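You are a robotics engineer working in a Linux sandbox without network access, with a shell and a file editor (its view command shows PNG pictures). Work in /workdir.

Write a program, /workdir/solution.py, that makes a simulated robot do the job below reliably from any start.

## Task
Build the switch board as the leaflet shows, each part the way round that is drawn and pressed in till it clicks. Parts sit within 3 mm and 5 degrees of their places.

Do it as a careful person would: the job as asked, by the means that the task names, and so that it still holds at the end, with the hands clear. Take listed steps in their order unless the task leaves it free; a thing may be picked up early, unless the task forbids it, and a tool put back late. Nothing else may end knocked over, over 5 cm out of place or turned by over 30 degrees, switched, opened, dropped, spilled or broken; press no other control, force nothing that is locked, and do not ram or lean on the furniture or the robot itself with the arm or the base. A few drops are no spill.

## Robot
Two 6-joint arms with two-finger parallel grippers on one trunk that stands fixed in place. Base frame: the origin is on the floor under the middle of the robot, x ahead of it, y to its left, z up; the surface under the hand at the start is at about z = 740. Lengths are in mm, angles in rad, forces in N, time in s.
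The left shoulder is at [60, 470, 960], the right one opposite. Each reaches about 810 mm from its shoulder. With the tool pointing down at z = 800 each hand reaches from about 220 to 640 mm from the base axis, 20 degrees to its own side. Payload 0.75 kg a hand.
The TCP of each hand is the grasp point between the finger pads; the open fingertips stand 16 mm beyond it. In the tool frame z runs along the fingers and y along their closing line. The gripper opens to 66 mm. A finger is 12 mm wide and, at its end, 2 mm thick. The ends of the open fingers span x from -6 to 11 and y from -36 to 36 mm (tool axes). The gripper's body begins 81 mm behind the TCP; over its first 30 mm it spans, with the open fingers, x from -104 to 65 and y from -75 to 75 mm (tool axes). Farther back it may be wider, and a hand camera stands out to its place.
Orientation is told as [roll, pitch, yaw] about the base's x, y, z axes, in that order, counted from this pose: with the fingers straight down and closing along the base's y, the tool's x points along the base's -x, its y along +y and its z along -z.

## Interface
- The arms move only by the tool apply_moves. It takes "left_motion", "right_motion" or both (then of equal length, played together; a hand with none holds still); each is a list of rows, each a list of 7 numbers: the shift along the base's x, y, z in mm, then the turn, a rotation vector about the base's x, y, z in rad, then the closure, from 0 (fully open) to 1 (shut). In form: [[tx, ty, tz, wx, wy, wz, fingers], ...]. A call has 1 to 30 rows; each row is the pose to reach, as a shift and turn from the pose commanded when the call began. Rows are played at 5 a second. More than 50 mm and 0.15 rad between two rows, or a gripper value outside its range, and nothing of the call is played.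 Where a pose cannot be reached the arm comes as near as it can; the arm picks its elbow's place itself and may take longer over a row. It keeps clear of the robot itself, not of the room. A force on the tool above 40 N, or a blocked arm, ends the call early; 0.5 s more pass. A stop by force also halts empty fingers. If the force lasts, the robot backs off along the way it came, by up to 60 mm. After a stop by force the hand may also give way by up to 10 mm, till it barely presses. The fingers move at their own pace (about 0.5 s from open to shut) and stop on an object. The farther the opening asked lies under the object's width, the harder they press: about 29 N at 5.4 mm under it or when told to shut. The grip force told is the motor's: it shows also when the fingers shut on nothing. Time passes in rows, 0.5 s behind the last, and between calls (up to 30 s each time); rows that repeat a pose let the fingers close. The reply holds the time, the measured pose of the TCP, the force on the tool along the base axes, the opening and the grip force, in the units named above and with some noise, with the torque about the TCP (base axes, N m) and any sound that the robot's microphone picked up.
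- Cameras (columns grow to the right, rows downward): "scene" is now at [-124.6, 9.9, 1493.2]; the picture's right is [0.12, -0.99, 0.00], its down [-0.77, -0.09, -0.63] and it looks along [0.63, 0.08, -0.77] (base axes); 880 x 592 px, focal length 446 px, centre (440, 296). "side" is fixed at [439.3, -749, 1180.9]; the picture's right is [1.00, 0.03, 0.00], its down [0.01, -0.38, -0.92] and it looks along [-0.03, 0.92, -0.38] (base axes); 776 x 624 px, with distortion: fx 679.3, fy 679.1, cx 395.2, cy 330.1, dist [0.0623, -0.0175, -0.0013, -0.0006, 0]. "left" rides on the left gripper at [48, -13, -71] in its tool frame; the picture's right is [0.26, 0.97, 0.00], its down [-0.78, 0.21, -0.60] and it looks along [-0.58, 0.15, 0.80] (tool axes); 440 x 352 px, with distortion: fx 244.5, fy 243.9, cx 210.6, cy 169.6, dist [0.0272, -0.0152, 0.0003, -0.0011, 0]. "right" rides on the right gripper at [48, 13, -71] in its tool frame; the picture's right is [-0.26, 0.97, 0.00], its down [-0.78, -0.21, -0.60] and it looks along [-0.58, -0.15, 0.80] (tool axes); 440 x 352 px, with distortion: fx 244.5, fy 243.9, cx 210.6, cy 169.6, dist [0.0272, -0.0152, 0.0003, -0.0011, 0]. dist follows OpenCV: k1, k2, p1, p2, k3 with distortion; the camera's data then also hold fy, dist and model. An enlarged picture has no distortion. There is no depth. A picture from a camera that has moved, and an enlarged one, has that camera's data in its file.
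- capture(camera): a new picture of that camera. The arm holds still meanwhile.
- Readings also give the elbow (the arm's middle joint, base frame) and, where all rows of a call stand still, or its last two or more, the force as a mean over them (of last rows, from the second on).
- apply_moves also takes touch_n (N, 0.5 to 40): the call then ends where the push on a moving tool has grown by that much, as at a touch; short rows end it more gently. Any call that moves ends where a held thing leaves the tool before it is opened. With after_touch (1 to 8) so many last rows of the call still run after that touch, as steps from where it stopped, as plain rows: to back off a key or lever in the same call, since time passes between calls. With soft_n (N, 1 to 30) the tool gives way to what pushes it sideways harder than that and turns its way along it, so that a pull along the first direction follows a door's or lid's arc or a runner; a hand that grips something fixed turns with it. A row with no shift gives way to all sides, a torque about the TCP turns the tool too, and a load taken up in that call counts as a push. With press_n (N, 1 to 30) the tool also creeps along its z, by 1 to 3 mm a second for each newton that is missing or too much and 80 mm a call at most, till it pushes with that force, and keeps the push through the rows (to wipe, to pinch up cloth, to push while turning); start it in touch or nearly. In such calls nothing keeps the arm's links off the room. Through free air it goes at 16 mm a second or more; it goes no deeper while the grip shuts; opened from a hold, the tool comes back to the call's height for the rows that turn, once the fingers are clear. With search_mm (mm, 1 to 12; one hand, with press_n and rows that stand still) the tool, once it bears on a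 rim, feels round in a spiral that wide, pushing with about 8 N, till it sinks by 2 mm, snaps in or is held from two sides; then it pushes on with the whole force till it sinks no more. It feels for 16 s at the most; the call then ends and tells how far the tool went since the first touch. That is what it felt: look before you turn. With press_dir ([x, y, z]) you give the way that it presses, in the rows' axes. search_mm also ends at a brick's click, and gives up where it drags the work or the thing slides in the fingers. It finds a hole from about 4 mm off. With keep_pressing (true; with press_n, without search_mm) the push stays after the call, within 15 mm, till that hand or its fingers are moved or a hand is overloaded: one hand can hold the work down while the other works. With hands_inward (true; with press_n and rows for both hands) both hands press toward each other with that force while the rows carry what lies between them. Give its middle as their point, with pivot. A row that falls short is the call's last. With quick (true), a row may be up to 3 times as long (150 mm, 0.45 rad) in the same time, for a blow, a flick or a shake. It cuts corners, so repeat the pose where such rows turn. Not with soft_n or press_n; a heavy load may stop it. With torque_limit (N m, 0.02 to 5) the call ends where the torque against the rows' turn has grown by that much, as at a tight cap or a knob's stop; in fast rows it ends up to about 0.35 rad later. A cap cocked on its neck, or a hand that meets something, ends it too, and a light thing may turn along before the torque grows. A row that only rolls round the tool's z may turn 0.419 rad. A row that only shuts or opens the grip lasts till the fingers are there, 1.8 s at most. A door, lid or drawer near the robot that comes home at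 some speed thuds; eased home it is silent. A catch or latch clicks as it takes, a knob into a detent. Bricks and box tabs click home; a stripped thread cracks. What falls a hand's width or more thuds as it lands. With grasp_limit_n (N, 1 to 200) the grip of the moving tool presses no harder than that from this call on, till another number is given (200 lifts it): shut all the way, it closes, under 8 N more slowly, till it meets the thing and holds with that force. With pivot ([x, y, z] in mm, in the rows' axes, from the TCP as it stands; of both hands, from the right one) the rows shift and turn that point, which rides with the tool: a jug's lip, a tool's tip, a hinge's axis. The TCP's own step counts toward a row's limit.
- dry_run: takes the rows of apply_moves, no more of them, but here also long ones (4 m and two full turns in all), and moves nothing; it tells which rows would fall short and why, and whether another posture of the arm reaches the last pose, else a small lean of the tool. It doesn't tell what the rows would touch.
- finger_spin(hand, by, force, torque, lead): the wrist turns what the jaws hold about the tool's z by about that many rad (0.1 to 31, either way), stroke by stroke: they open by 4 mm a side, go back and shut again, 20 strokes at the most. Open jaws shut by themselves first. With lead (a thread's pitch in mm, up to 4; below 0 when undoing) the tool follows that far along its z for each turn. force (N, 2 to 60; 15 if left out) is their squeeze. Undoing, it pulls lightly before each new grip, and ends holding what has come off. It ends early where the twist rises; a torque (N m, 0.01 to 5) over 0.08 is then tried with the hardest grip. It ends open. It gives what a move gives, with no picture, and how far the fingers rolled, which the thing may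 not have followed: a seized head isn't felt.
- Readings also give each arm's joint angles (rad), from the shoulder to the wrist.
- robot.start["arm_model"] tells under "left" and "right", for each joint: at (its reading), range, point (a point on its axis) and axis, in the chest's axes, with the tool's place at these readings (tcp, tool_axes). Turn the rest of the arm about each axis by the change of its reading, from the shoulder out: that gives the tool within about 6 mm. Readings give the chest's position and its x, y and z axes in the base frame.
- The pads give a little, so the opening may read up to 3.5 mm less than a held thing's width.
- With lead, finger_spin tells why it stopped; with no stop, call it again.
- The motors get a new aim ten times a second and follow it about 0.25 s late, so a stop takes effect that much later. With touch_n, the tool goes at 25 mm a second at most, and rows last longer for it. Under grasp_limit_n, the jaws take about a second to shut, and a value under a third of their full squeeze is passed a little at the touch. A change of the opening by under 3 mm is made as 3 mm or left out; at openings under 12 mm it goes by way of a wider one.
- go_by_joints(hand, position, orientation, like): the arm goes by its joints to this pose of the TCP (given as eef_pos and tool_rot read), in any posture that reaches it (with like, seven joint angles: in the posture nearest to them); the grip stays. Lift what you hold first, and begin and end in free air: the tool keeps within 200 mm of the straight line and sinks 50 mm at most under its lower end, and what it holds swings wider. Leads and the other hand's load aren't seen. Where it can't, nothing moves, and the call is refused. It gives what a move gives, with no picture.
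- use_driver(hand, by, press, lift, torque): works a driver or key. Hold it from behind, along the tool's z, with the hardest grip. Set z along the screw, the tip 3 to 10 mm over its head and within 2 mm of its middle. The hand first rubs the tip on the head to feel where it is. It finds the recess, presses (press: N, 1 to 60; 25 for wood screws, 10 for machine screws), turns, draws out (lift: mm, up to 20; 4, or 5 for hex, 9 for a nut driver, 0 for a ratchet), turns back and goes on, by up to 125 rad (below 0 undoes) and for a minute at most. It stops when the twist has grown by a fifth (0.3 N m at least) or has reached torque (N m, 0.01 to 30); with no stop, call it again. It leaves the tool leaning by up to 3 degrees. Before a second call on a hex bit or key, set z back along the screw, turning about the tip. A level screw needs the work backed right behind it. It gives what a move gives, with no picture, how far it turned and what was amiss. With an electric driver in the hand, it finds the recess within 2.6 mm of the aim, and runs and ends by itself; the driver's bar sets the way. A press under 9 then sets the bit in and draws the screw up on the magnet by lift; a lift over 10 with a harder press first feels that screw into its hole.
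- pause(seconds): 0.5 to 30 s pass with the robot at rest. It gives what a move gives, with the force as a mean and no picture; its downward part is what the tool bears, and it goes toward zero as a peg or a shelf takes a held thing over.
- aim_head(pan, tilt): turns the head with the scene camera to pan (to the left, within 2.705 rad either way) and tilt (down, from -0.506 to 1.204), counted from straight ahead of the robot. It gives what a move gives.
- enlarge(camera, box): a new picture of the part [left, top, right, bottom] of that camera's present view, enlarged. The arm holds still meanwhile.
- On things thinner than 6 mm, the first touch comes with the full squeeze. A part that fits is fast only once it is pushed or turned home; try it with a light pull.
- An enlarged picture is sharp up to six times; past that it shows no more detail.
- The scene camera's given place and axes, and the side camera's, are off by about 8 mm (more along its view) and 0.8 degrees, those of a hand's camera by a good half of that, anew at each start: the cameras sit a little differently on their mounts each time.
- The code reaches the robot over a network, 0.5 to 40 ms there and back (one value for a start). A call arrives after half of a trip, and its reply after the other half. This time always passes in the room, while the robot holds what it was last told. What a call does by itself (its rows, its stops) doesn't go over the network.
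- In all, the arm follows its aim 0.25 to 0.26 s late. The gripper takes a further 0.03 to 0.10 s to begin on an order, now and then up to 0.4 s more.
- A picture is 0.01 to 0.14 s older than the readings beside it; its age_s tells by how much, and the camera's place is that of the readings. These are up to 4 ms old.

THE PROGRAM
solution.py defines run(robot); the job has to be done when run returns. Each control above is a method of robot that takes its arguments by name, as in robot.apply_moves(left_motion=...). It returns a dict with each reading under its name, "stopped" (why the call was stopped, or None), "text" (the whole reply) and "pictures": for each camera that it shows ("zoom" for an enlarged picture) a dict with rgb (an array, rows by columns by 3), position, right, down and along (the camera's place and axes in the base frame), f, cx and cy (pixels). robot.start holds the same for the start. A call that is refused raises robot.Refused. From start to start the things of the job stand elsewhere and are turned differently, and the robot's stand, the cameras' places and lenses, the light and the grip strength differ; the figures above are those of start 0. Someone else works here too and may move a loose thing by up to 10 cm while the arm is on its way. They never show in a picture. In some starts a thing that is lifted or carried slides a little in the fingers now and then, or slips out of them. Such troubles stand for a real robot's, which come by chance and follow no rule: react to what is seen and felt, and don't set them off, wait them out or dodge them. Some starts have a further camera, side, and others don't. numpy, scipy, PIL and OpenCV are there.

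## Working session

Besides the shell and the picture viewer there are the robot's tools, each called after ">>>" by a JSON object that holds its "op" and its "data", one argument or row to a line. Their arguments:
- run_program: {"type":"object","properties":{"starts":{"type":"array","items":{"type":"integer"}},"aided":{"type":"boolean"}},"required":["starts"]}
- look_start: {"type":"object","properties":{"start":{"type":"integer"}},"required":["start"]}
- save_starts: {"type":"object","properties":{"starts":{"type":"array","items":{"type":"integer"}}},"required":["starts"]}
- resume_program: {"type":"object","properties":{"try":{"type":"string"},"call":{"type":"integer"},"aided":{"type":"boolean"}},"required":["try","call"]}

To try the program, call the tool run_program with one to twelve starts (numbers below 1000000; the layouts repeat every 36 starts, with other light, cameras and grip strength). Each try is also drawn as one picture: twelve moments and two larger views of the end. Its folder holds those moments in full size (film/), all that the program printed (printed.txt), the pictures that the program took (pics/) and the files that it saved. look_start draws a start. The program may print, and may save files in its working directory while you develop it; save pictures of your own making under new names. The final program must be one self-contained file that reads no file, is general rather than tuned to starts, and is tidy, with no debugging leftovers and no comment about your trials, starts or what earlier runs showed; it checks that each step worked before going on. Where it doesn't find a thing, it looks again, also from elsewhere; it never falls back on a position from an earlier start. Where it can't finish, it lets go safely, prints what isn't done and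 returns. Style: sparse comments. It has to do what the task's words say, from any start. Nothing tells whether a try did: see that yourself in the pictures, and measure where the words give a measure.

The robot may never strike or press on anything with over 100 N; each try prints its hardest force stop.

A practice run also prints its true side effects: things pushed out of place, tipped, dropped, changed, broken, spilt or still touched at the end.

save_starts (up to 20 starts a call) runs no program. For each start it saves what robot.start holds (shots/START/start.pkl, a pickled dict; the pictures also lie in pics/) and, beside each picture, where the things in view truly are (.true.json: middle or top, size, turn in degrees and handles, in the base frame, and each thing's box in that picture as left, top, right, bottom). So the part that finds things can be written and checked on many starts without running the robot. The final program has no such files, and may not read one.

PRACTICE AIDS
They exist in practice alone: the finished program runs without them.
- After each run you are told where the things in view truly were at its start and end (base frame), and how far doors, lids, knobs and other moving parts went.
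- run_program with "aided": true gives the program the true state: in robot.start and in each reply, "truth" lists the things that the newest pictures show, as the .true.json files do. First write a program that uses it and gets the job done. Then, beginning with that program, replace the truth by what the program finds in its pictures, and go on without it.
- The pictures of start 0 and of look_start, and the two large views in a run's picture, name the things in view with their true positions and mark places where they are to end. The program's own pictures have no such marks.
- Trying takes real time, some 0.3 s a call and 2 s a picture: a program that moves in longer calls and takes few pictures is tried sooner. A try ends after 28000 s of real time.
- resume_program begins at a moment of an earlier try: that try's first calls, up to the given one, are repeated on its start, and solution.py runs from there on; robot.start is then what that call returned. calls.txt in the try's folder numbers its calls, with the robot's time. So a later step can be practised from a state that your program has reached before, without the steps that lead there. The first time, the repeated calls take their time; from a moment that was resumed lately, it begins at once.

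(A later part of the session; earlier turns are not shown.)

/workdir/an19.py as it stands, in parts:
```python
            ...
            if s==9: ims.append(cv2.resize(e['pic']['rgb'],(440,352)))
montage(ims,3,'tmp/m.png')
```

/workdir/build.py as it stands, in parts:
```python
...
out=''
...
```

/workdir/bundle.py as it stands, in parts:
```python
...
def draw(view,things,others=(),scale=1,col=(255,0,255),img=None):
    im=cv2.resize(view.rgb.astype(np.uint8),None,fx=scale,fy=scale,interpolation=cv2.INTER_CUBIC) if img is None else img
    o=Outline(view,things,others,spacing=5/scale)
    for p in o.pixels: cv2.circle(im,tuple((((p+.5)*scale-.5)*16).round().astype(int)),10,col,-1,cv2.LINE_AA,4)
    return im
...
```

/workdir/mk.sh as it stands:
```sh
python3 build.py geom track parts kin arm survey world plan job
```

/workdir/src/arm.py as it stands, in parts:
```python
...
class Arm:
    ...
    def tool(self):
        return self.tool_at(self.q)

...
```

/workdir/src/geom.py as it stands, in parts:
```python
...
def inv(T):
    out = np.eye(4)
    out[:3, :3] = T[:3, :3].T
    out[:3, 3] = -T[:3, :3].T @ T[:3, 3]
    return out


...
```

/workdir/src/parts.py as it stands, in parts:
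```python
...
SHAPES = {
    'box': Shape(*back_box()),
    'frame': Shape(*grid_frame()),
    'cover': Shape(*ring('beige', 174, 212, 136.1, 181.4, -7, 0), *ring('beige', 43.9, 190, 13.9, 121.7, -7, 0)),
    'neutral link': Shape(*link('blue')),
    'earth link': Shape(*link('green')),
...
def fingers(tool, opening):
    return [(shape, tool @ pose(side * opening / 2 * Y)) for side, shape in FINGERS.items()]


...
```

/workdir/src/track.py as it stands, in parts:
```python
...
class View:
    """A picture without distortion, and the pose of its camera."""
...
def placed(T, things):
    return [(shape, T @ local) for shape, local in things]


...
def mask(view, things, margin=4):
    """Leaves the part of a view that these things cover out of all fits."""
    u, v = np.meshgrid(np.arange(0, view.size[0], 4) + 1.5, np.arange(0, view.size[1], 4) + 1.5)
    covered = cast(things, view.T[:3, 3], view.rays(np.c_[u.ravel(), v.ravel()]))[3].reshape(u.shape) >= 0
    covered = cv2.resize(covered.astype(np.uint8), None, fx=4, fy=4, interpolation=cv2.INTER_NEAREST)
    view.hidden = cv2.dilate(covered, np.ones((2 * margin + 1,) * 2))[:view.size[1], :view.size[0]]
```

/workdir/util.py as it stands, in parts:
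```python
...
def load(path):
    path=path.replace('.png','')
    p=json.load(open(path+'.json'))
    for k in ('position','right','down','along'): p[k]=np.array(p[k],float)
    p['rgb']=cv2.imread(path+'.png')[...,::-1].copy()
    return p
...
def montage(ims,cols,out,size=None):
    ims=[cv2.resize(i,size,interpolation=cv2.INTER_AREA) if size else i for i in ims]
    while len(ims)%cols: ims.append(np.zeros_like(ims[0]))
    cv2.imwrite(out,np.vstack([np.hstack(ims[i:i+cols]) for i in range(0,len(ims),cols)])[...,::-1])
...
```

>>> {"op": "run_program", "data": {
  "starts": [0,1,3,7]
}}

```text
start 0: the program ran to its end; ended at 2507 s after 1708 calls; force stops 1, the hardest at 40 N; side effects: none; picture: runs/014_start0/film.png
truly, at the start (base frame, mm): neutral link middle [389.0, 20.0, 751.0], turned -92.0 degrees; earth link middle [412.0, 95.0, 751.0], turned -82.0 degrees; grid frame middle [589.0, 385.0, 758.0], turned 176.0 degrees; three-pin outlet middle [436.0, 563.0, 754.0], turned 136.0 degrees; three-pin outlet middle [349.0, -67.0, 754.0], turned 42.0 degrees; fan regulator middle [351.0, 433.0, 759.0], turned 107.0 degrees; light switch middle [507.0, 570.0, 756.0], turned 126.0 degrees; light switch middle [344.0, 191.0, 756.0], turned 39.0 degrees; light switch middle [343.0, 4.0, 756.0], turned -168.0 degrees; light switch middle [448.0, -13.0, 756.0], turned -108.0 degrees; light switch middle [381.0, -232.0, 756.0], turned 132.0 degrees; light switch middle [372.0, -182.0, 756.0], turned -92.0 degrees; fuse base middle [363.0, 83.0, 754.0], turned -177.0 degrees; neon indicator middle [420.0, 221.0, 754.0], turned -11.0 degrees; bell push middle [454.0, -89.0, 756.0], turned 132.0 degrees; aerial outlet middle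 [430.0, 427.0, 757.0], turned -34.0 degrees
truly, at the end (base frame, mm): neutral link middle [554.0, 186.0, 761.0], turned -90.0 degrees; earth link middle [554.0, 96.0, 761.0], turned -90.0 degrees; grid frame middle [554.0, 141.0, 797.0], turned -90.0 degrees; three-pin outlet middle [599.0, 141.0, 793.0], turned -90.0 degrees; three-pin outlet middle [599.0, 208.0, 793.0], turned -90.0 degrees; fan regulator middle [509.0, 141.0, 798.0], turned -90.0 degrees; light switch middle [599.0, 108.0, 794.0], turned -90.0 degrees; light switch middle [509.0, 197.0, 795.0], turned -90.0 degrees; light switch middle [509.0, 219.0, 795.0], turned 91.0 degrees; light switch middle [599.0, 175.0, 795.0], turned -90.0 degrees; light switch middle [509.0, 107.0, 795.0], turned -90.0 degrees; light switch middle [510.0, 62.0, 795.0], turned -89.0 degrees; fuse base middle [599.0, 85.0, 794.0], turned -89.0 degrees; neon indicator middle [600.0, 62.0, 793.0], turned 90.0 degrees; bell push middle [509.0, 174.0, 795.0], turned 90.0 degrees; aerial outlet middle [510.0, 84.0, 795.0], turned 90.0 degrees
 0.2 -0.  -0. ]
   line [-0.8  1.4 15.5 -0.   0.  -0.2]
   line [ 2.2  0.3 11.8  0.4 -0.3  0.2]
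   line [-0.6  0.1 13.2  0.   0.1 -0.1]
  down (0, 0) [-0.5  0.1  9.5 -0.1 -0.1 -0. ] low 10.2
  held 0.71 195 [-0.3  0.   0.  -0.1  0.5 -0.1] open 17.9
  board 0.44 265 [ 1.2 -0.1  0.9 -0.  -0.4  0.3]
  there [-1.6 -0.1 10.  -0.6  0.5 -0.2]
locate right 0.33 566 10 [ 0.5 -0.3 -0.1] [ 0.   0.1 -0.2]
 fit cover 0.83 207 [ 0.8  0.3  0.1 -0.3  0.2  0.1]
 press left tilt 15 spare 46
locate left 0.5 1028 10 [-0.2  0.5 -0.2] [0.  0.1 0. ]
  push 4 [-1.4 -0.3 -1.3  0.2  0.3 -0.2] [12.2 -7.3  5.5]
  push 8 [-1.3 -0.1 -1.6  0.1  0.2 -0.2] [ 5.9 -3.1 12.5]
  push 12 [-1.4  0.  -1.8  0.1  0.2 -0.1] [ 16.  -10.6  15.2]
  push 15 [-1.3 -0.1 -2.2  0.   0.1 -0.1] [14.7 -9.3 17.3]
  push 18 [-1.6  0.2 -1.9  0.1  0.2 -0.1] [-10.2   6.2  15.7]
  push 20 [-1.5  0.3 -2.1  0.2  0.2 -0.1] [ 8.  -5.3 20.6]
    heard: snap, snap
  push 22 [-1.   0.1 -3.5  0.   0.1 -0. ] [13.9 -8.9 20.5]
                                                                                                                                                                                                                                                                                                                                                                                                                                                                                                                                                                                                                                                                                                                                                                                                                                                                                                                                                                                                                                                                                                                                                                                                                                                                                                                                                                                                                                                                                                                                                            
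not done: ['fuse carrier']

start 1: the program ran to its end; ended at 2954 s after 2087 calls; force stops 3, the hardest at 40 N; side effects: none; picture: runs/014_start1/film.png
truly, at the start (base frame, mm): neutral link middle [327.0, -180.0, 751.0], turned -64.0 degrees; earth link middle [287.0, 117.0, 751.0], turned -91.0 degrees; grid frame middle [585.0, 486.0, 758.0], turned -152.0 degrees; three-pin outlet middle [319.0, 44.0, 754.0], turned 99.0 degrees; three-pin outlet middle [375.0, 242.0, 754.0], turned 21.0 degrees; fan regulator middle [333.0, 623.0, 759.0], turned -19.0 degrees; light switch middle [271.0, 539.0, 756.0], turned -2.0 degrees; light switch middle [599.0, 285.0, 756.0], turned 20.0 degrees; light switch middle [298.0, 412.0, 756.0], turned 28.0 degrees; light switch middle [302.0, 242.0, 756.0], turned 109.0 degrees; light switch middle [398.0, -126.0, 756.0], turned 95.0 degrees; light switch middle [343.0, -259.0, 756.0], turned -141.0 degrees; fuse base middle [354.0, 161.0, 754.0], turned 150.0 degrees; neon indicator middle [338.0, 511.0, 754.0], turned 49.0 degrees; bell push middle [320.0, -86.0, 756.0], turned 172.0 degrees; aerial outlet middle [368.0, 365.0, 757.0], turned -5.0 degrees
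truly, at the end (base frame, mm): neutral link middle [506.0, 186.0, 761.0], turned -90.0 degrees; earth link middle [506.0, 96.0, 761.0], turned 90.0 degrees; grid frame middle [506.0, 141.0, 797.0], turned -89.0 degrees; three-pin outlet middle [551.0, 141.0, 793.0], turned -89.0 degrees; three-pin outlet middle [550.0, 209.0, 793.0], turned -89.0 degrees; fan regulator middle [461.0, 140.0, 798.0], turned 91.0 degrees; light switch middle [460.0, 219.0, 795.0], turned -89.0 degrees; light switch middle [550.0, 175.0, 795.0], turned 91.0 degrees; light switch middle [321.0, 37.0, 751.0], turned 115.0 degrees; light switch middle [460.0, 196.0, 795.0], turned 91.0 degrees; light switch middle [461.0, 106.0, 795.0], turned -89.0 degrees; light switch middle [462.0, 62.0, 796.0], turned 90.0 degrees; fuse base middle [551.0, 85.0, 794.0], turned 91.0 degrees; neon indicator middle [552.0, 63.0, 793.0], turned -89.0 degrees; bell push middle [460.0, 174.0, 795.0], turned 91.0 degrees; aerial outlet middle [461.0, 84.0, 797.0], turned 90.0 degrees
  down (0, 0) [ 1.1 -0.6  8.2 -0.3 -0.1  0.1] low 1.5
  down (0, 0) [ 1.5 -0.1  7.5 -0.1 -0.1  0.1] low 1.5
  down (0, 0) [1.5 0.2 7.  0.1 0.  0.2] low 1.5
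  held 0.54 208 [ 0.1  0.  -0.3  0.3 -0.5  0.3] open 17.8
  board 0.31 318 [ 1.5 -0.1  1.6  0.1  0.1  0. ]
  there [ 0.1 -0.1  5.2  0.3 -0.4  0.2]
locate right 0.28 570 11 [-0.  -1.1 -0.7] [ 0.2  0.9 -0.3]
locate right 0.28 567 54 [-0.  -0.6  0. ] [-0.5  0.9 -0.4]
 fit cover 0.43 237 [-0.6 -0.9  1.2 -0.   0.3  0.4]
 press left tilt 15 spare 73
locate left 0.38 1604 10 [-1.3 -0.9  0.5] [ 0.1 -0.2 -0.6]
  push 4 [ 0.1 -1.6 -1.5 -0.1 -0.1 -0.3] [ 8.  -8.2  9.7]
  push 8 [ 0.  -1.6 -1.8 -0.1 -0.1 -0.4] [ 3.8 -5.9 13.3]
  push 12 [-1.6 -0.3 -2.6  0.2  0.1 -0.4] [-1.   0.  14.2]
  push 15 [-1.6 -0.3 -2.9 -0.1  0.3 -0.1] [-10.2   8.3  15.8]
  push 18 [-1.5 -0.3 -3.2 -0.1  0.3 -0.1] [-1.8  0.3 19.3]
    heard: snap
  push 20 [-1.3 -0.5 -4.2 -0.1  0.  -0.1] [ 10.2 -10.7  23.8]
                                                                                                                                                                                                                                                                                                                                                                                                                                                                                                                                                                                                                                                                                                                                                                                                                                                                                                                                                                                                                                                                                                                                                                                                                                                                                                                                                                                                                                                                                                                                                            
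not done: ['switch', 'switch', 'aerial outlet', 'fuse carrier']

start 3: the program ran to its end; ended at 1896 s after 1171 calls; force stops 3, the hardest at 40 N; side effects: none; picture: runs/014_start3/film.png
truly, at the start (base frame, mm): neutral link middle [577.0, -156.0, 751.0], turned 177.0 degrees; earth link middle [398.0, 362.0, 751.0], turned -22.0 degrees; grid frame middle [584.0, 323.0, 758.0], turned -23.0 degrees; three-pin outlet middle [299.0, 145.0, 754.0], turned -169.0 degrees; three-pin outlet middle [356.0, -183.0, 754.0], turned -91.0 degrees; fan regulator middle [294.0, 372.0, 759.0], turned 35.0 degrees; light switch middle [329.0, 298.0, 756.0], turned -71.0 degrees; light switch middle [303.0, -106.0, 756.0], turned -65.0 degrees; light switch middle [308.0, 59.0, 756.0], turned -133.0 degrees; light switch middle [505.0, 155.0, 756.0], turned -108.0 degrees; light switch middle [292.0, -373.0, 756.0], turned -16.0 degrees; light switch middle [376.0, -304.0, 756.0], turned 106.0 degrees; fuse base middle [365.0, -24.0, 754.0], turned -19.0 degrees; neon indicator middle [443.0, 150.0, 754.0], turned 93.0 degrees; bell push middle [346.0, -369.0, 756.0], turned -35.0 degrees; aerial outlet middle [298.0, -271.0, 757.0], turned 158.0 degrees
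truly, at the end (base frame, mm): neutral link middle [504.0, 35.0, 761.0], turned 90.0 degrees; earth link middle [504.0, -55.0, 761.0], turned -91.0 degrees; grid frame middle [504.0, -10.0, 797.0], turned -89.0 degrees; three-pin outlet middle [549.0, 58.0, 793.0], turned -89.0 degrees; three-pin outlet middle [549.0, -10.0, 793.0], turned -89.0 degrees; fan regulator middle [459.0, -11.0, 798.0], turned 91.0 degrees; light switch middle [549.0, 24.0, 795.0], turned 91.0 degrees; light switch middle [458.0, 68.0, 795.0], turned 91.0 degrees; light switch middle [459.0, 45.0, 796.0], turned 91.0 degrees; light switch middle [503.0, 156.0, 751.0], turned -108.0 degrees; light switch middle [550.0, -44.0, 795.0], turned 91.0 degrees; light switch middle [460.0, -45.0, 795.0], turned 91.0 degrees; fuse base middle [550.0, -66.0, 793.0], turned 91.0 degrees; neon indicator middle [550.0, -89.0, 793.0], turned -89.0 degrees; bell push middle [459.0, 23.0, 795.0], turned -89.0 degrees; aerial outlet middle [460.0, -67.0, 795.0], turned 91.0 degrees
 0.56 488 [-0.5 -0.1  0.4 -0.2  0.2  0.3]
   line [ 1.6  0.2 19.9  0.2 -0.1 -0. ]
   line [ 0.6  0.6 16.8  0.4 -0.2 -0.1]
   line [ 0.2  0.  15.8  0.  -0.2 -0.1]
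  down (0, 0) [-0.3  1.  12.   0.2 -0.3  0.1] low 9.3
  down (0, 0) [-0.2  0.5  8.8  0.2 -0.2  0.2] low 9.3
  held 0.89 463 [ 0. -0. -0.  0. -0. -0.] open 42.7
  board 0.51 588 [-0.6  0.2  0.2 -0.   0.4  0.2]
  there [ 0.2  0.4  8.4  0.  -0.6 -0.1]
locate right 0.51 1177 10 [-0.1  0.3 -0.2] [-0.3 -0.7 -0.4]
 fit cover 0.85 509 [-0.4 -0.6 -0.8  0.1  0.1  0.3]
 press right tilt 30 spare 49
locate right 0.61 1222 10 [ 0.5  0.3 -0.5] [-0.1  0.1 -0.2]
  push 4 [ 0.6  0.3  0.2  0.  -0.1 -0.2] [-1.   0.2  6.1]
  push 8 [-0.1 -0.2  0.  -0.1  0.1  0. ] [4.7 4.8 9.7]
  push 12 [-0.  -0.3 -0.2 -0.   0.1  0.1] [ 2.1  4.3 15.2]
  push 15 [-0.1 -0.3 -0.3  0.   0.1  0.1] [ 3.6  4.3 17.7]
  push 18 [-0.2 -0.4 -0.3 -0.1  0.1  0.1] [-3.8 -0.6 19. ]
    heard: snap
  push 20 [-0.6 -0.6 -1.  -0.3 -0.   0. ] [13.2 11.2 21.1]
                                                                                                                                                                                                                                                                                                                                                                                                                                                                                                                                                                                                                                                                                                                                                                                                                                                                                                                                                                                                                                                                                                                                                                                                                                                                                                                                                                                                                                                                                                                                                            
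not done: ['switch']

start 7: the program ran to its end; ended at 3366 s after 2431 calls; force stops 4, the hardest at 40 N; side effects: none; picture: runs/014_start7/film.png
truly, at the start (base frame, mm): neutral link middle [326.0, -371.0, 751.0], turned -24.0 degrees; earth link middle [285.0, -119.0, 751.0], turned 116.0 degrees; grid frame middle [565.0, 44.0, 758.0], turned -85.0 degrees; three-pin outlet middle [371.0, -193.0, 754.0], turned -118.0 degrees; three-pin outlet middle [295.0, -440.0, 754.0], turned -88.0 degrees; fan regulator middle [327.0, 50.0, 759.0], turned 110.0 degrees; light switch middle [400.0, 29.0, 756.0], turned 16.0 degrees; light switch middle [338.0, -599.0, 756.0], turned 165.0 degrees; light switch middle [281.0, 230.0, 756.0], turned 18.0 degrees; light switch middle [313.0, -262.0, 756.0], turned 58.0 degrees; light switch middle [397.0, -654.0, 756.0], turned 98.0 degrees; light switch middle [297.0, -510.0, 756.0], turned -9.0 degrees; fuse base middle [667.0, -302.0, 754.0], turned 21.0 degrees; neon indicator middle [399.0, 97.0, 754.0], turned -168.0 degrees; bell push middle [383.0, -424.0, 756.0], turned -83.0 degrees; aerial outlet middle [394.0, -87.0, 757.0], turned 124.0 degrees
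truly, at the end (base frame, mm): neutral link middle [506.0, -215.0, 761.0], turned -90.0 degrees; earth link middle [506.0, -305.0, 761.0], turned 90.0 degrees; grid frame middle [506.0, -260.0, 797.0], turned -89.0 degrees; three-pin outlet middle [551.0, -260.0, 793.0], turned -90.0 degrees; three-pin outlet middle [550.0, -192.0, 793.0], turned -89.0 degrees; fan regulator middle [461.0, -261.0, 799.0], turned -89.0 degrees; light switch middle [459.0, -182.0, 795.0], turned 91.0 degrees; light switch middle [460.0, -205.0, 796.0], turned -89.0 degrees; light switch middle [462.0, -340.0, 795.0], turned -89.0 degrees; light switch middle [551.0, -293.0, 795.0], turned -89.0 degrees; light switch middle [550.0, -226.0, 795.0], turned -89.0 degrees; light switch middle [461.0, -294.0, 796.0], turned -89.0 degrees; fuse base middle [551.0, -316.0, 793.0], turned 92.0 degrees; neon indicator middle [552.0, -338.0, 793.0], turned -89.0 degrees; bell push middle [392.0, -419.0, 756.0], turned -80.0 degrees; aerial outlet middle [461.0, -317.0, 795.0], turned 91.0 degrees
.1  0.1 -0.3  0.1  0.2]
   line [ 0.2 -1.3 13.8  0.1  0.  -0.2]
   line [-0.8 -0.6 12.7 -0.2  0.1  0.2]
   line [-1.1  0.2 13.3 -0.2  0.3 -0.2]
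   line [ 1.   0.2 15.2 -0.  -0.2  0.1]
   line [ 1.9  0.3 15.3  0.2 -0.4  0.2]
   line [ 0.  -0.9 12.   0.  -0.   0.1]
  down (0, 0) [ 0.3 -1.1  6.3  0.   0.1 -0.2] low 7.7
  held 0.83 314 [ 0.2 -0.  -0.  -0.1 -0.1 -0. ] open 17.8
  board 0.6 434 [ 0.3  0.  -0.4 -0.2 -0.4  0.4]
  there [ 0.4 -0.3  6.9  0.   0.3 -0.6]
locate right 0.32 1071 10 [ 1.8 -0.4 -1.3] [-0.3  2.5 -0.3]
locate right 0.33 863 50 [11.9 -5.7 13.3] [ 3.2 -7.4 -0.5]
 fit cover 0.87 292 [-0.1  0.6 -1.4 -0.2 -0.1  0.1]
 press right tilt 0 spare 103
locate right 0.55 1229 10 [-0.1  0.2  0.2] [ 0.3  0.1 -0.2]
  push 4 [-0.1 -0.7 -0.7  0.   0.2  0. ] [ 1.2 -0.9 11.6]
  push 8 [-0.1 -0.8 -0.7 -0.1  0.1  0. ] [ 3.6  0.3 15.2]
  push 12 [ 0.  -0.8 -0.8 -0.2  0.   0. ] [-4.9 -2.8 17.8]
    heard: snap
  push 15 [ 0.  -1.5 -1.5 -0.2 -0.1 -0. ] [ 9.9  2.7 21.4]
                                                                                                                                                                                                                                                                                                                                                                                                                                                                                                                                                                                                                                                                                                                                                                                                                                                                                                                                                                                                                                                                                                                                                                                                                                                                                                                                                                                                                                                                                                                                                            
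not done: ['bell push']
```

```bash
cd /workdir
cat > brief.py <<'EOF'
import sys,glob,re
for d in sorted(sum([glob.glob(f'runs/{a}*' if '_' not in a else f'runs/{a}') for a in sys.argv[1:]],[]),key=lambda d:int(d.split('start')[1])):
    print('==',d); out=[]
    for l in open(d+'/printed.txt'):
        s=l.strip()
        if s.startswith('STEP'): out.append(re.sub(r'\s+',' ',s[5:]).replace('. ',' ').replace('.]',']')+': ')
        elif not out: continue
        elif s.startswith('CARRY'): out[-1]+='C' if 'FINAL' in s else 'S'
        elif s.startswith('there'): out[-1]+='i'
        elif s.startswith('press'): out[-1]+='P'
        elif s.startswith('heard'): out[-1]+='*' if s=='heard: snap' else '<'+s[7:]+'>'
        elif s.startswith('SETBACK'): out[-1]+='{'+s[8:48]+'}'
        elif s.startswith('survey') and '[]' not in s: out[-1]+='('+s[16:].split(' box')[0]+')'
        elif 'Error' in s or s.startswith('not done'): out.append(s)
    print('  '.join(o.split(': ')[-1] if re.fullmatch(r'.*: S?Ci{1,2}P\*',o) else '\n'+o+'\n' for o in out).replace('\n  \n','\n').strip())
EOF
python3 brief.py 014
```

```text
== runs/014_start0
neutral link [ 0 45]: Ciiiiiiii{the neutral link does not go in}CiiiiiP*
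earth link [ 0 -45]: Ciiiiiiii{the earth link does not go in}CiP*
frame [0 0]: CiiPP*
  CiP*  SCiP*  CiP*  CiiP*  CiP*  CiP*  
switch [-45 78.8]: CiiiP*
switch [-45 -33.8]: S{a pose was out of reach}CiP*
  CiP*  
fuse base [ 45 -56.2]: CiiiPPP*
  CiP*  CiiP*  
bell push [-45 33.8]: CiCiP*
fuse carrier [ 45 -56.2]: Ci<pop>i<pop, snap>iiiii{the place is out of reach with this grip}Ci{the fuse carrier has shifted too far in }<pop>Ciiiiiiii{the fuse carrier does not go in}Ciiiiiiii{the fuse carrier does not go in}C{stopped in row 5 (left hand): the force }Cii*ii<pop>iiii{the fuse carrier does not go in}
knob [-45 0]: SSCiP*
cover [0 0]: CiP<snap, snap>
not done: ['fuse carrier']
== runs/014_start1
neutral link [ 0 45]: C{the neutral link does not show in the ha}CiiCiiiP*
earth link [ 0 -45]: CiiiP*
frame [0 0]: CiPP*
  CiP*  CiP*  CiP*  CiP*  
switch [ 45 -33.8]: Ciiiiiiii{the switch does not go in}CiiiiPPPP
  CiP*  CiP*  
switch [-45 -33.8]: Ciiiiiiii{the switch does not go in}Ciiiiii{stopped in row 5 (left hand): the held t}C{the switch is not where it was}C<pop>*{stopped in row 3 (left hand): the force }CiiP*
switch [-45 -78.8]: C{the switch is not where it was}CiiC{the fingers missed the switch}C{the fingers missed the switch}{no grip takes the switch to its place}
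fuse base [ 45 -56.2]: CiPP*
  CiP*  
aerial outlet [-45 -56.2]: CiCiiiiiiii{the aerial outlet does not go in}(['aerial outlet']){no aerial outlet is in sight}(['aerial outlet']){no aerial outlet is in sight}(['aerial outlet']){no aerial outlet is in sight}(['aerial outlet']){no aerial outlet is in sight}(['aerial outlet'])
  CiP*  
fuse carrier [ 45 -56.2]: Ciiiiiiii{the fuse carrier does not go in}<pop>(['aerial outlet'])Ci**i<pop, pop>i<snap, snap>i<pop>iii*iP{stopped in row 3 (left hand): the force }(['aerial outlet'])P{stopped in row 3 (left hand): the force }(['aerial outlet'])C<pop>iiiiiii<pop>*i<pop>{the fuse carrier does not go in}(['aerial outlet'])C<pop>*iiiii<pop>i
knob [-45 0]: CCiP*
  CiP*  
not done: ['switch', 'switch', 'aerial outlet', 'fuse carrier']
== runs/014_start3
SCiP*  
earth link [ 0 -45]: SCiiiiiiP*
  CiP*  CiiP*  CiP*  CiP*  CiP*  
switch [ 45 -33.8]: CiC<pop>{stopped in row 6 (right hand): the force}CiP*
switch [-45 56.2]: C*iiiiiiP*
switch [-45 78.8]: Ciii<pop>i<pop>i{the switch has shifted too far in the fi}CiP*
  CiP*  
switch [-45 -78.8]: C{the switch is not where it was}C{the switch is not where it was}C{the switch is not where it was}C{the switch is not where it was}C{the switch is not where it was}C{the switch is not where it was}
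fuse base [ 45 -56.2]: Ci*{stopped in row 7 (right hand): the force}CiiP*
  SCiP*  CiiP*  CiP*  SCiP*  CiP*  CiiP*  
not done: ['switch']
== runs/014_start7
neutral link [ 0 45]: Ciiiiiiii{the neutral link does not go in}CiiiiiiiP*
  CiP*  
frame [0 0]: CiiiPP*
  CiP*  CiP*  CiP*  CiP*  CiP*  CiP*  
switch [-45 78.8]: Ciii<pop, pop>{stopped in row 4 (right hand): the force}Ciiiiiiii{the switch does not go in}CiP*
switch [-45 -33.8]: Ciiiiiii*i{the switch does not go in}CiiiiiiiiP*
  SCiP*  CiP*  CiP*  
aerial outlet [-45 -56.2]: Ciiiiiiii{the aerial outlet does not go in}Ciiiii{stopped in row 8 (right hand): the force}CiiiiiiiiP*
bell push [-45 33.8]: Ciiiiiiii{the bell push does not go in}Ciiiiiiii<pop>{the bell push does not go in}Ciiiiiiii{the bell push does not go in}Ciiii<pop>iiii{the bell push does not go in}Ciiiiiiii{the bell push does not go in}Ciiiiiiii{the bell push does not go in}
fuse carrier [ 45 -56.2]: SCii{stopped in row 3 (right hand): the force}CiP*
  CiP*  CiP*  
not done: ['bell push']
```

```bash
cd /workdir && cat > lv.py <<'EOF'
from bundle import *
from job import *
import glob,time
np.set_printoptions(precision=1)
class Run:
    def __init__(s,name):
        s.L=pickle.load(open(f'runs/{name}/log.pkl','rb')); files=sorted(glob.glob(f'runs/{name}/pics/*_zoom.png'),key=lambda f:int(f.split('/')[-1].split('_')[0]))
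        s.looks=[e for e in s.L if 'pic' in e]
        if len(files)!=len(s.looks): print('pics',len(files),'looks',len(s.looks))
        for k,(e,f) in enumerate(zip(s.looks,files)): e['file']=f
        for k,e in enumerate(s.looks): e['k']=k
        for e in s.L:
            if 'pic' in e: last=e; e['notes']={}
            elif 'note' in e: last['notes'][e['note']]=e
    def view(s,k):
        e=s.looks[k]; p=e['pic']
        v=View(dict(p,rgb=cv2.imdecode(p['rgb'],1)) if isinstance(p,dict) else load(e['file']))
        if 'T' in e: v.T=e['T']; mask(v,fingers(e['tool'],e['opening']),2)
        return v
    def fix(s,k):
        """view in the axes that its notes use"""
        e=s.looks[k]; v=s.view(k); tool=e.get('after',e['tool']); v.T=tool@inv(e['tool'])@v.T; return v,tool
    def overlay(s,k,scale=2,crop=None):
        e=s.looks[k]; v,tool=s.fix(k); n=e['notes']; F=fingers(tool,e['opening']); im=None; held=[]
        for key in ('held','refit'):
            if key in n: held=[(SHAPES[n[key]['kind']],n[key]['T'])]; world=[(SHAPES[a],T) for a,T,f in n[key]['things'] if T is not n[key]['prior']]; im=draw(v,held,F+world,scale)
        if 'board' in n: b=n['board']; im=draw(v,placed(b['T']@inv(b['prior']),[(SHAPES[a],T) for a,T,f in b['things'] if f]),F+held,scale,(0,255,255),im)
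        if im is None: im=cv2.resize(v.rgb.astype(np.uint8),None,fx=scale,fy=scale)
        im=cv2.resize(im,(int(440*scale),int(352*scale))); cv2.putText(im,str(k),(5,25),0,.8,(255,255,0),2); return im
    def find(s,kind,note='board'): return [e['k'] for e in s.looks if note in e['notes'] and any(n.get('kind')==kind for n in e['notes'].values())]
EOF
ls runs/014_start7/pics | wc -l; python3 - <<'EOF'
from lv import *
r=Run('014_start7'); print(r.find('bell push')[:5], r.find('neutral link')[:5])
EOF
grep -A45 "STEP bell" runs/014_start7/printed.txt | cut -c1-110
```

```text
1042
[306, 307, 308, 309, 310] [18, 19, 20, 21, 22]
STEP bell push [-45.   33.8]
CARRY bell push right cost 0.31 w 44 tilt -15 tip [ 0.  0. 22.] spare 263,98 FINAL t 1501.9
locate right 0.45 474 10 [ 2.  -1.3 -3.7] [ 0.1 -1.2  0.8]
 fit bell push 0.66 92 [-2.1  2.2 -0.1  0.5  0.3 -0.6]
 at grip [ 0.4 -0.6 -0.2  0.  -0.   0.2]
 opening 43.3 of 44.2
locate right 0.6 596 10 [-0.4  0.2  1.4] [ 0.3  0.3 -0.2]
  held 0.63 113 [ 1.1  0.2 -2.5 -1.3 -5.9 -0.5] open 43.3
  held 0.57 113 [-0.3  0.2  0.1 -0.6 -0.1 -0.1] open 43.3
  board 0.61 635 [ 0.9 -0.8 -0.8 -0.3 -0.3  0.2]
   line [ 1.4 -0.2 21.5  0.3 -0.1  0. ]
   line [-1.1 -0.1 19.7 -0.3 -0.  -0. ]
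   line [-0.1 -0.1 19.2 -0.1 -0.  -0. ]
  down (0, 0) [ 0.2  0.  18.9 -0.1 -0.2  0.2] low 4.7
  down (0, 0) [ 0.   0.2 18.9  0.  -0.1  0.1] low 4.7
  down (0, 0) [-0.1  0.2 18.9  0.  -0.1  0.1] low 4.7
  held 0.5 114 [-0.3 -0.3  0.9  1.  -0.   0.2] open 43.3
  board 0.56 671 [ 1.1 -0.8 -1.2 -0.4 -0.2  0.2]
  there [ 0.2  0.2 19.4  0.5 -1.   0.2]
  held 0.48 114 [ 0.4  0.4 -1.1 -1.2  0.1 -0.3] open 43.3
  board 0.6 647 [ 0.9 -0.6 -1.  -0.2 -0.4  0.3]
   line [ 1.5 -0.1 21.3  0.2 -0.2  0.1]
   line [ 1.7 -0.1 21.5  0.  -0.5  0.1]
   line [ 0.   0.  21.4  0.1  0.   0.1]
  down (0, 0) [ 1.5  0.8 19.6 -0.  -0.7 -0.2] low 2.7
  down (0, 0) [ 1.4  0.8 19.6 -0.  -0.6 -0.2] low 2.7
  down (0, 0) [ 1.6  0.8 19.5  0.  -0.7 -0.2] low 2.7
  held 0.54 115 [ 0.  -0.2  0.4  0.5 -0.1  0. ] open 43.3
  board 0.59 698 [ 0.9 -0.9 -0.7 -0.2 -0.2  0.3]
  there [ 1.4  0.9 20.4  0.3 -1.  -0.3]
  held 0.52 116 [ 0.   0.1 -0.5 -0.5  0.   0.1] open 43.3
  board 0.59 628 [ 0.8 -1.1 -1.  -0.2 -0.3  0.3]
   line [ 0.5  0.3 22.2  0.  -0.  -0.3]
   line [ 1.6  0.9 22.   0.1 -0.2  0.1]
   line [ 0.9  0.7 20.5  0.1 -0.2  0.2]
   line [ 0.5  0.5 20.1  0.  -0.1  0.1]
  down (1.2, 0) [ 1.8  1.6 19.8  0.  -0.5 -0.3] low 4.6
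  down (1.2, 0) [ 1.9  1.6 19.8  0.  -0.6 -0.3] low 4.6
  down (1.2, 0) [ 1.9  1.6 19.8  0.1 -0.4 -0.2] low 4.6
  held 0.44 82 [ 0.3 -0.2  0.5  0.8  1.4 -0.2] open 43.3
  board 0.59 691 [ 1.1 -1.3 -0.9 -0.3 -0.2  0.3]
  there [ 1.7  1.1 20.5 -1.  -1.  -0.2]
  held 0.53 114 [-0.3  0.1 -0.6 -0.7 -1.4  0.2] open 43.3
  board 0.57 618 [ 0.8 -1.  -1.1 -0.3 -0.3  0.3]
   line [ 0.8  0.9 25.2  0.1 -0.4  0.2]
   line [ 1.3  0.9 21.9  0.  -0.2  0.1]
```

```bash
cd /workdir && python3 - <<'EOF'
from lv import *
r=Run('014_start7'); r0=Run('014_start0'); print(r0.find('neutral link')[:3],r0.find('fuse carrier')[:3])
montage([r.overlay(306),r.overlay(18),r0.overlay(r0.find('neutral link')[0]),r0.overlay(r0.find('fuse carrier')[0])],2,'tmp/m.png')
EOF
```

```text
[19, 20, 21] [216, 217, 218]
```

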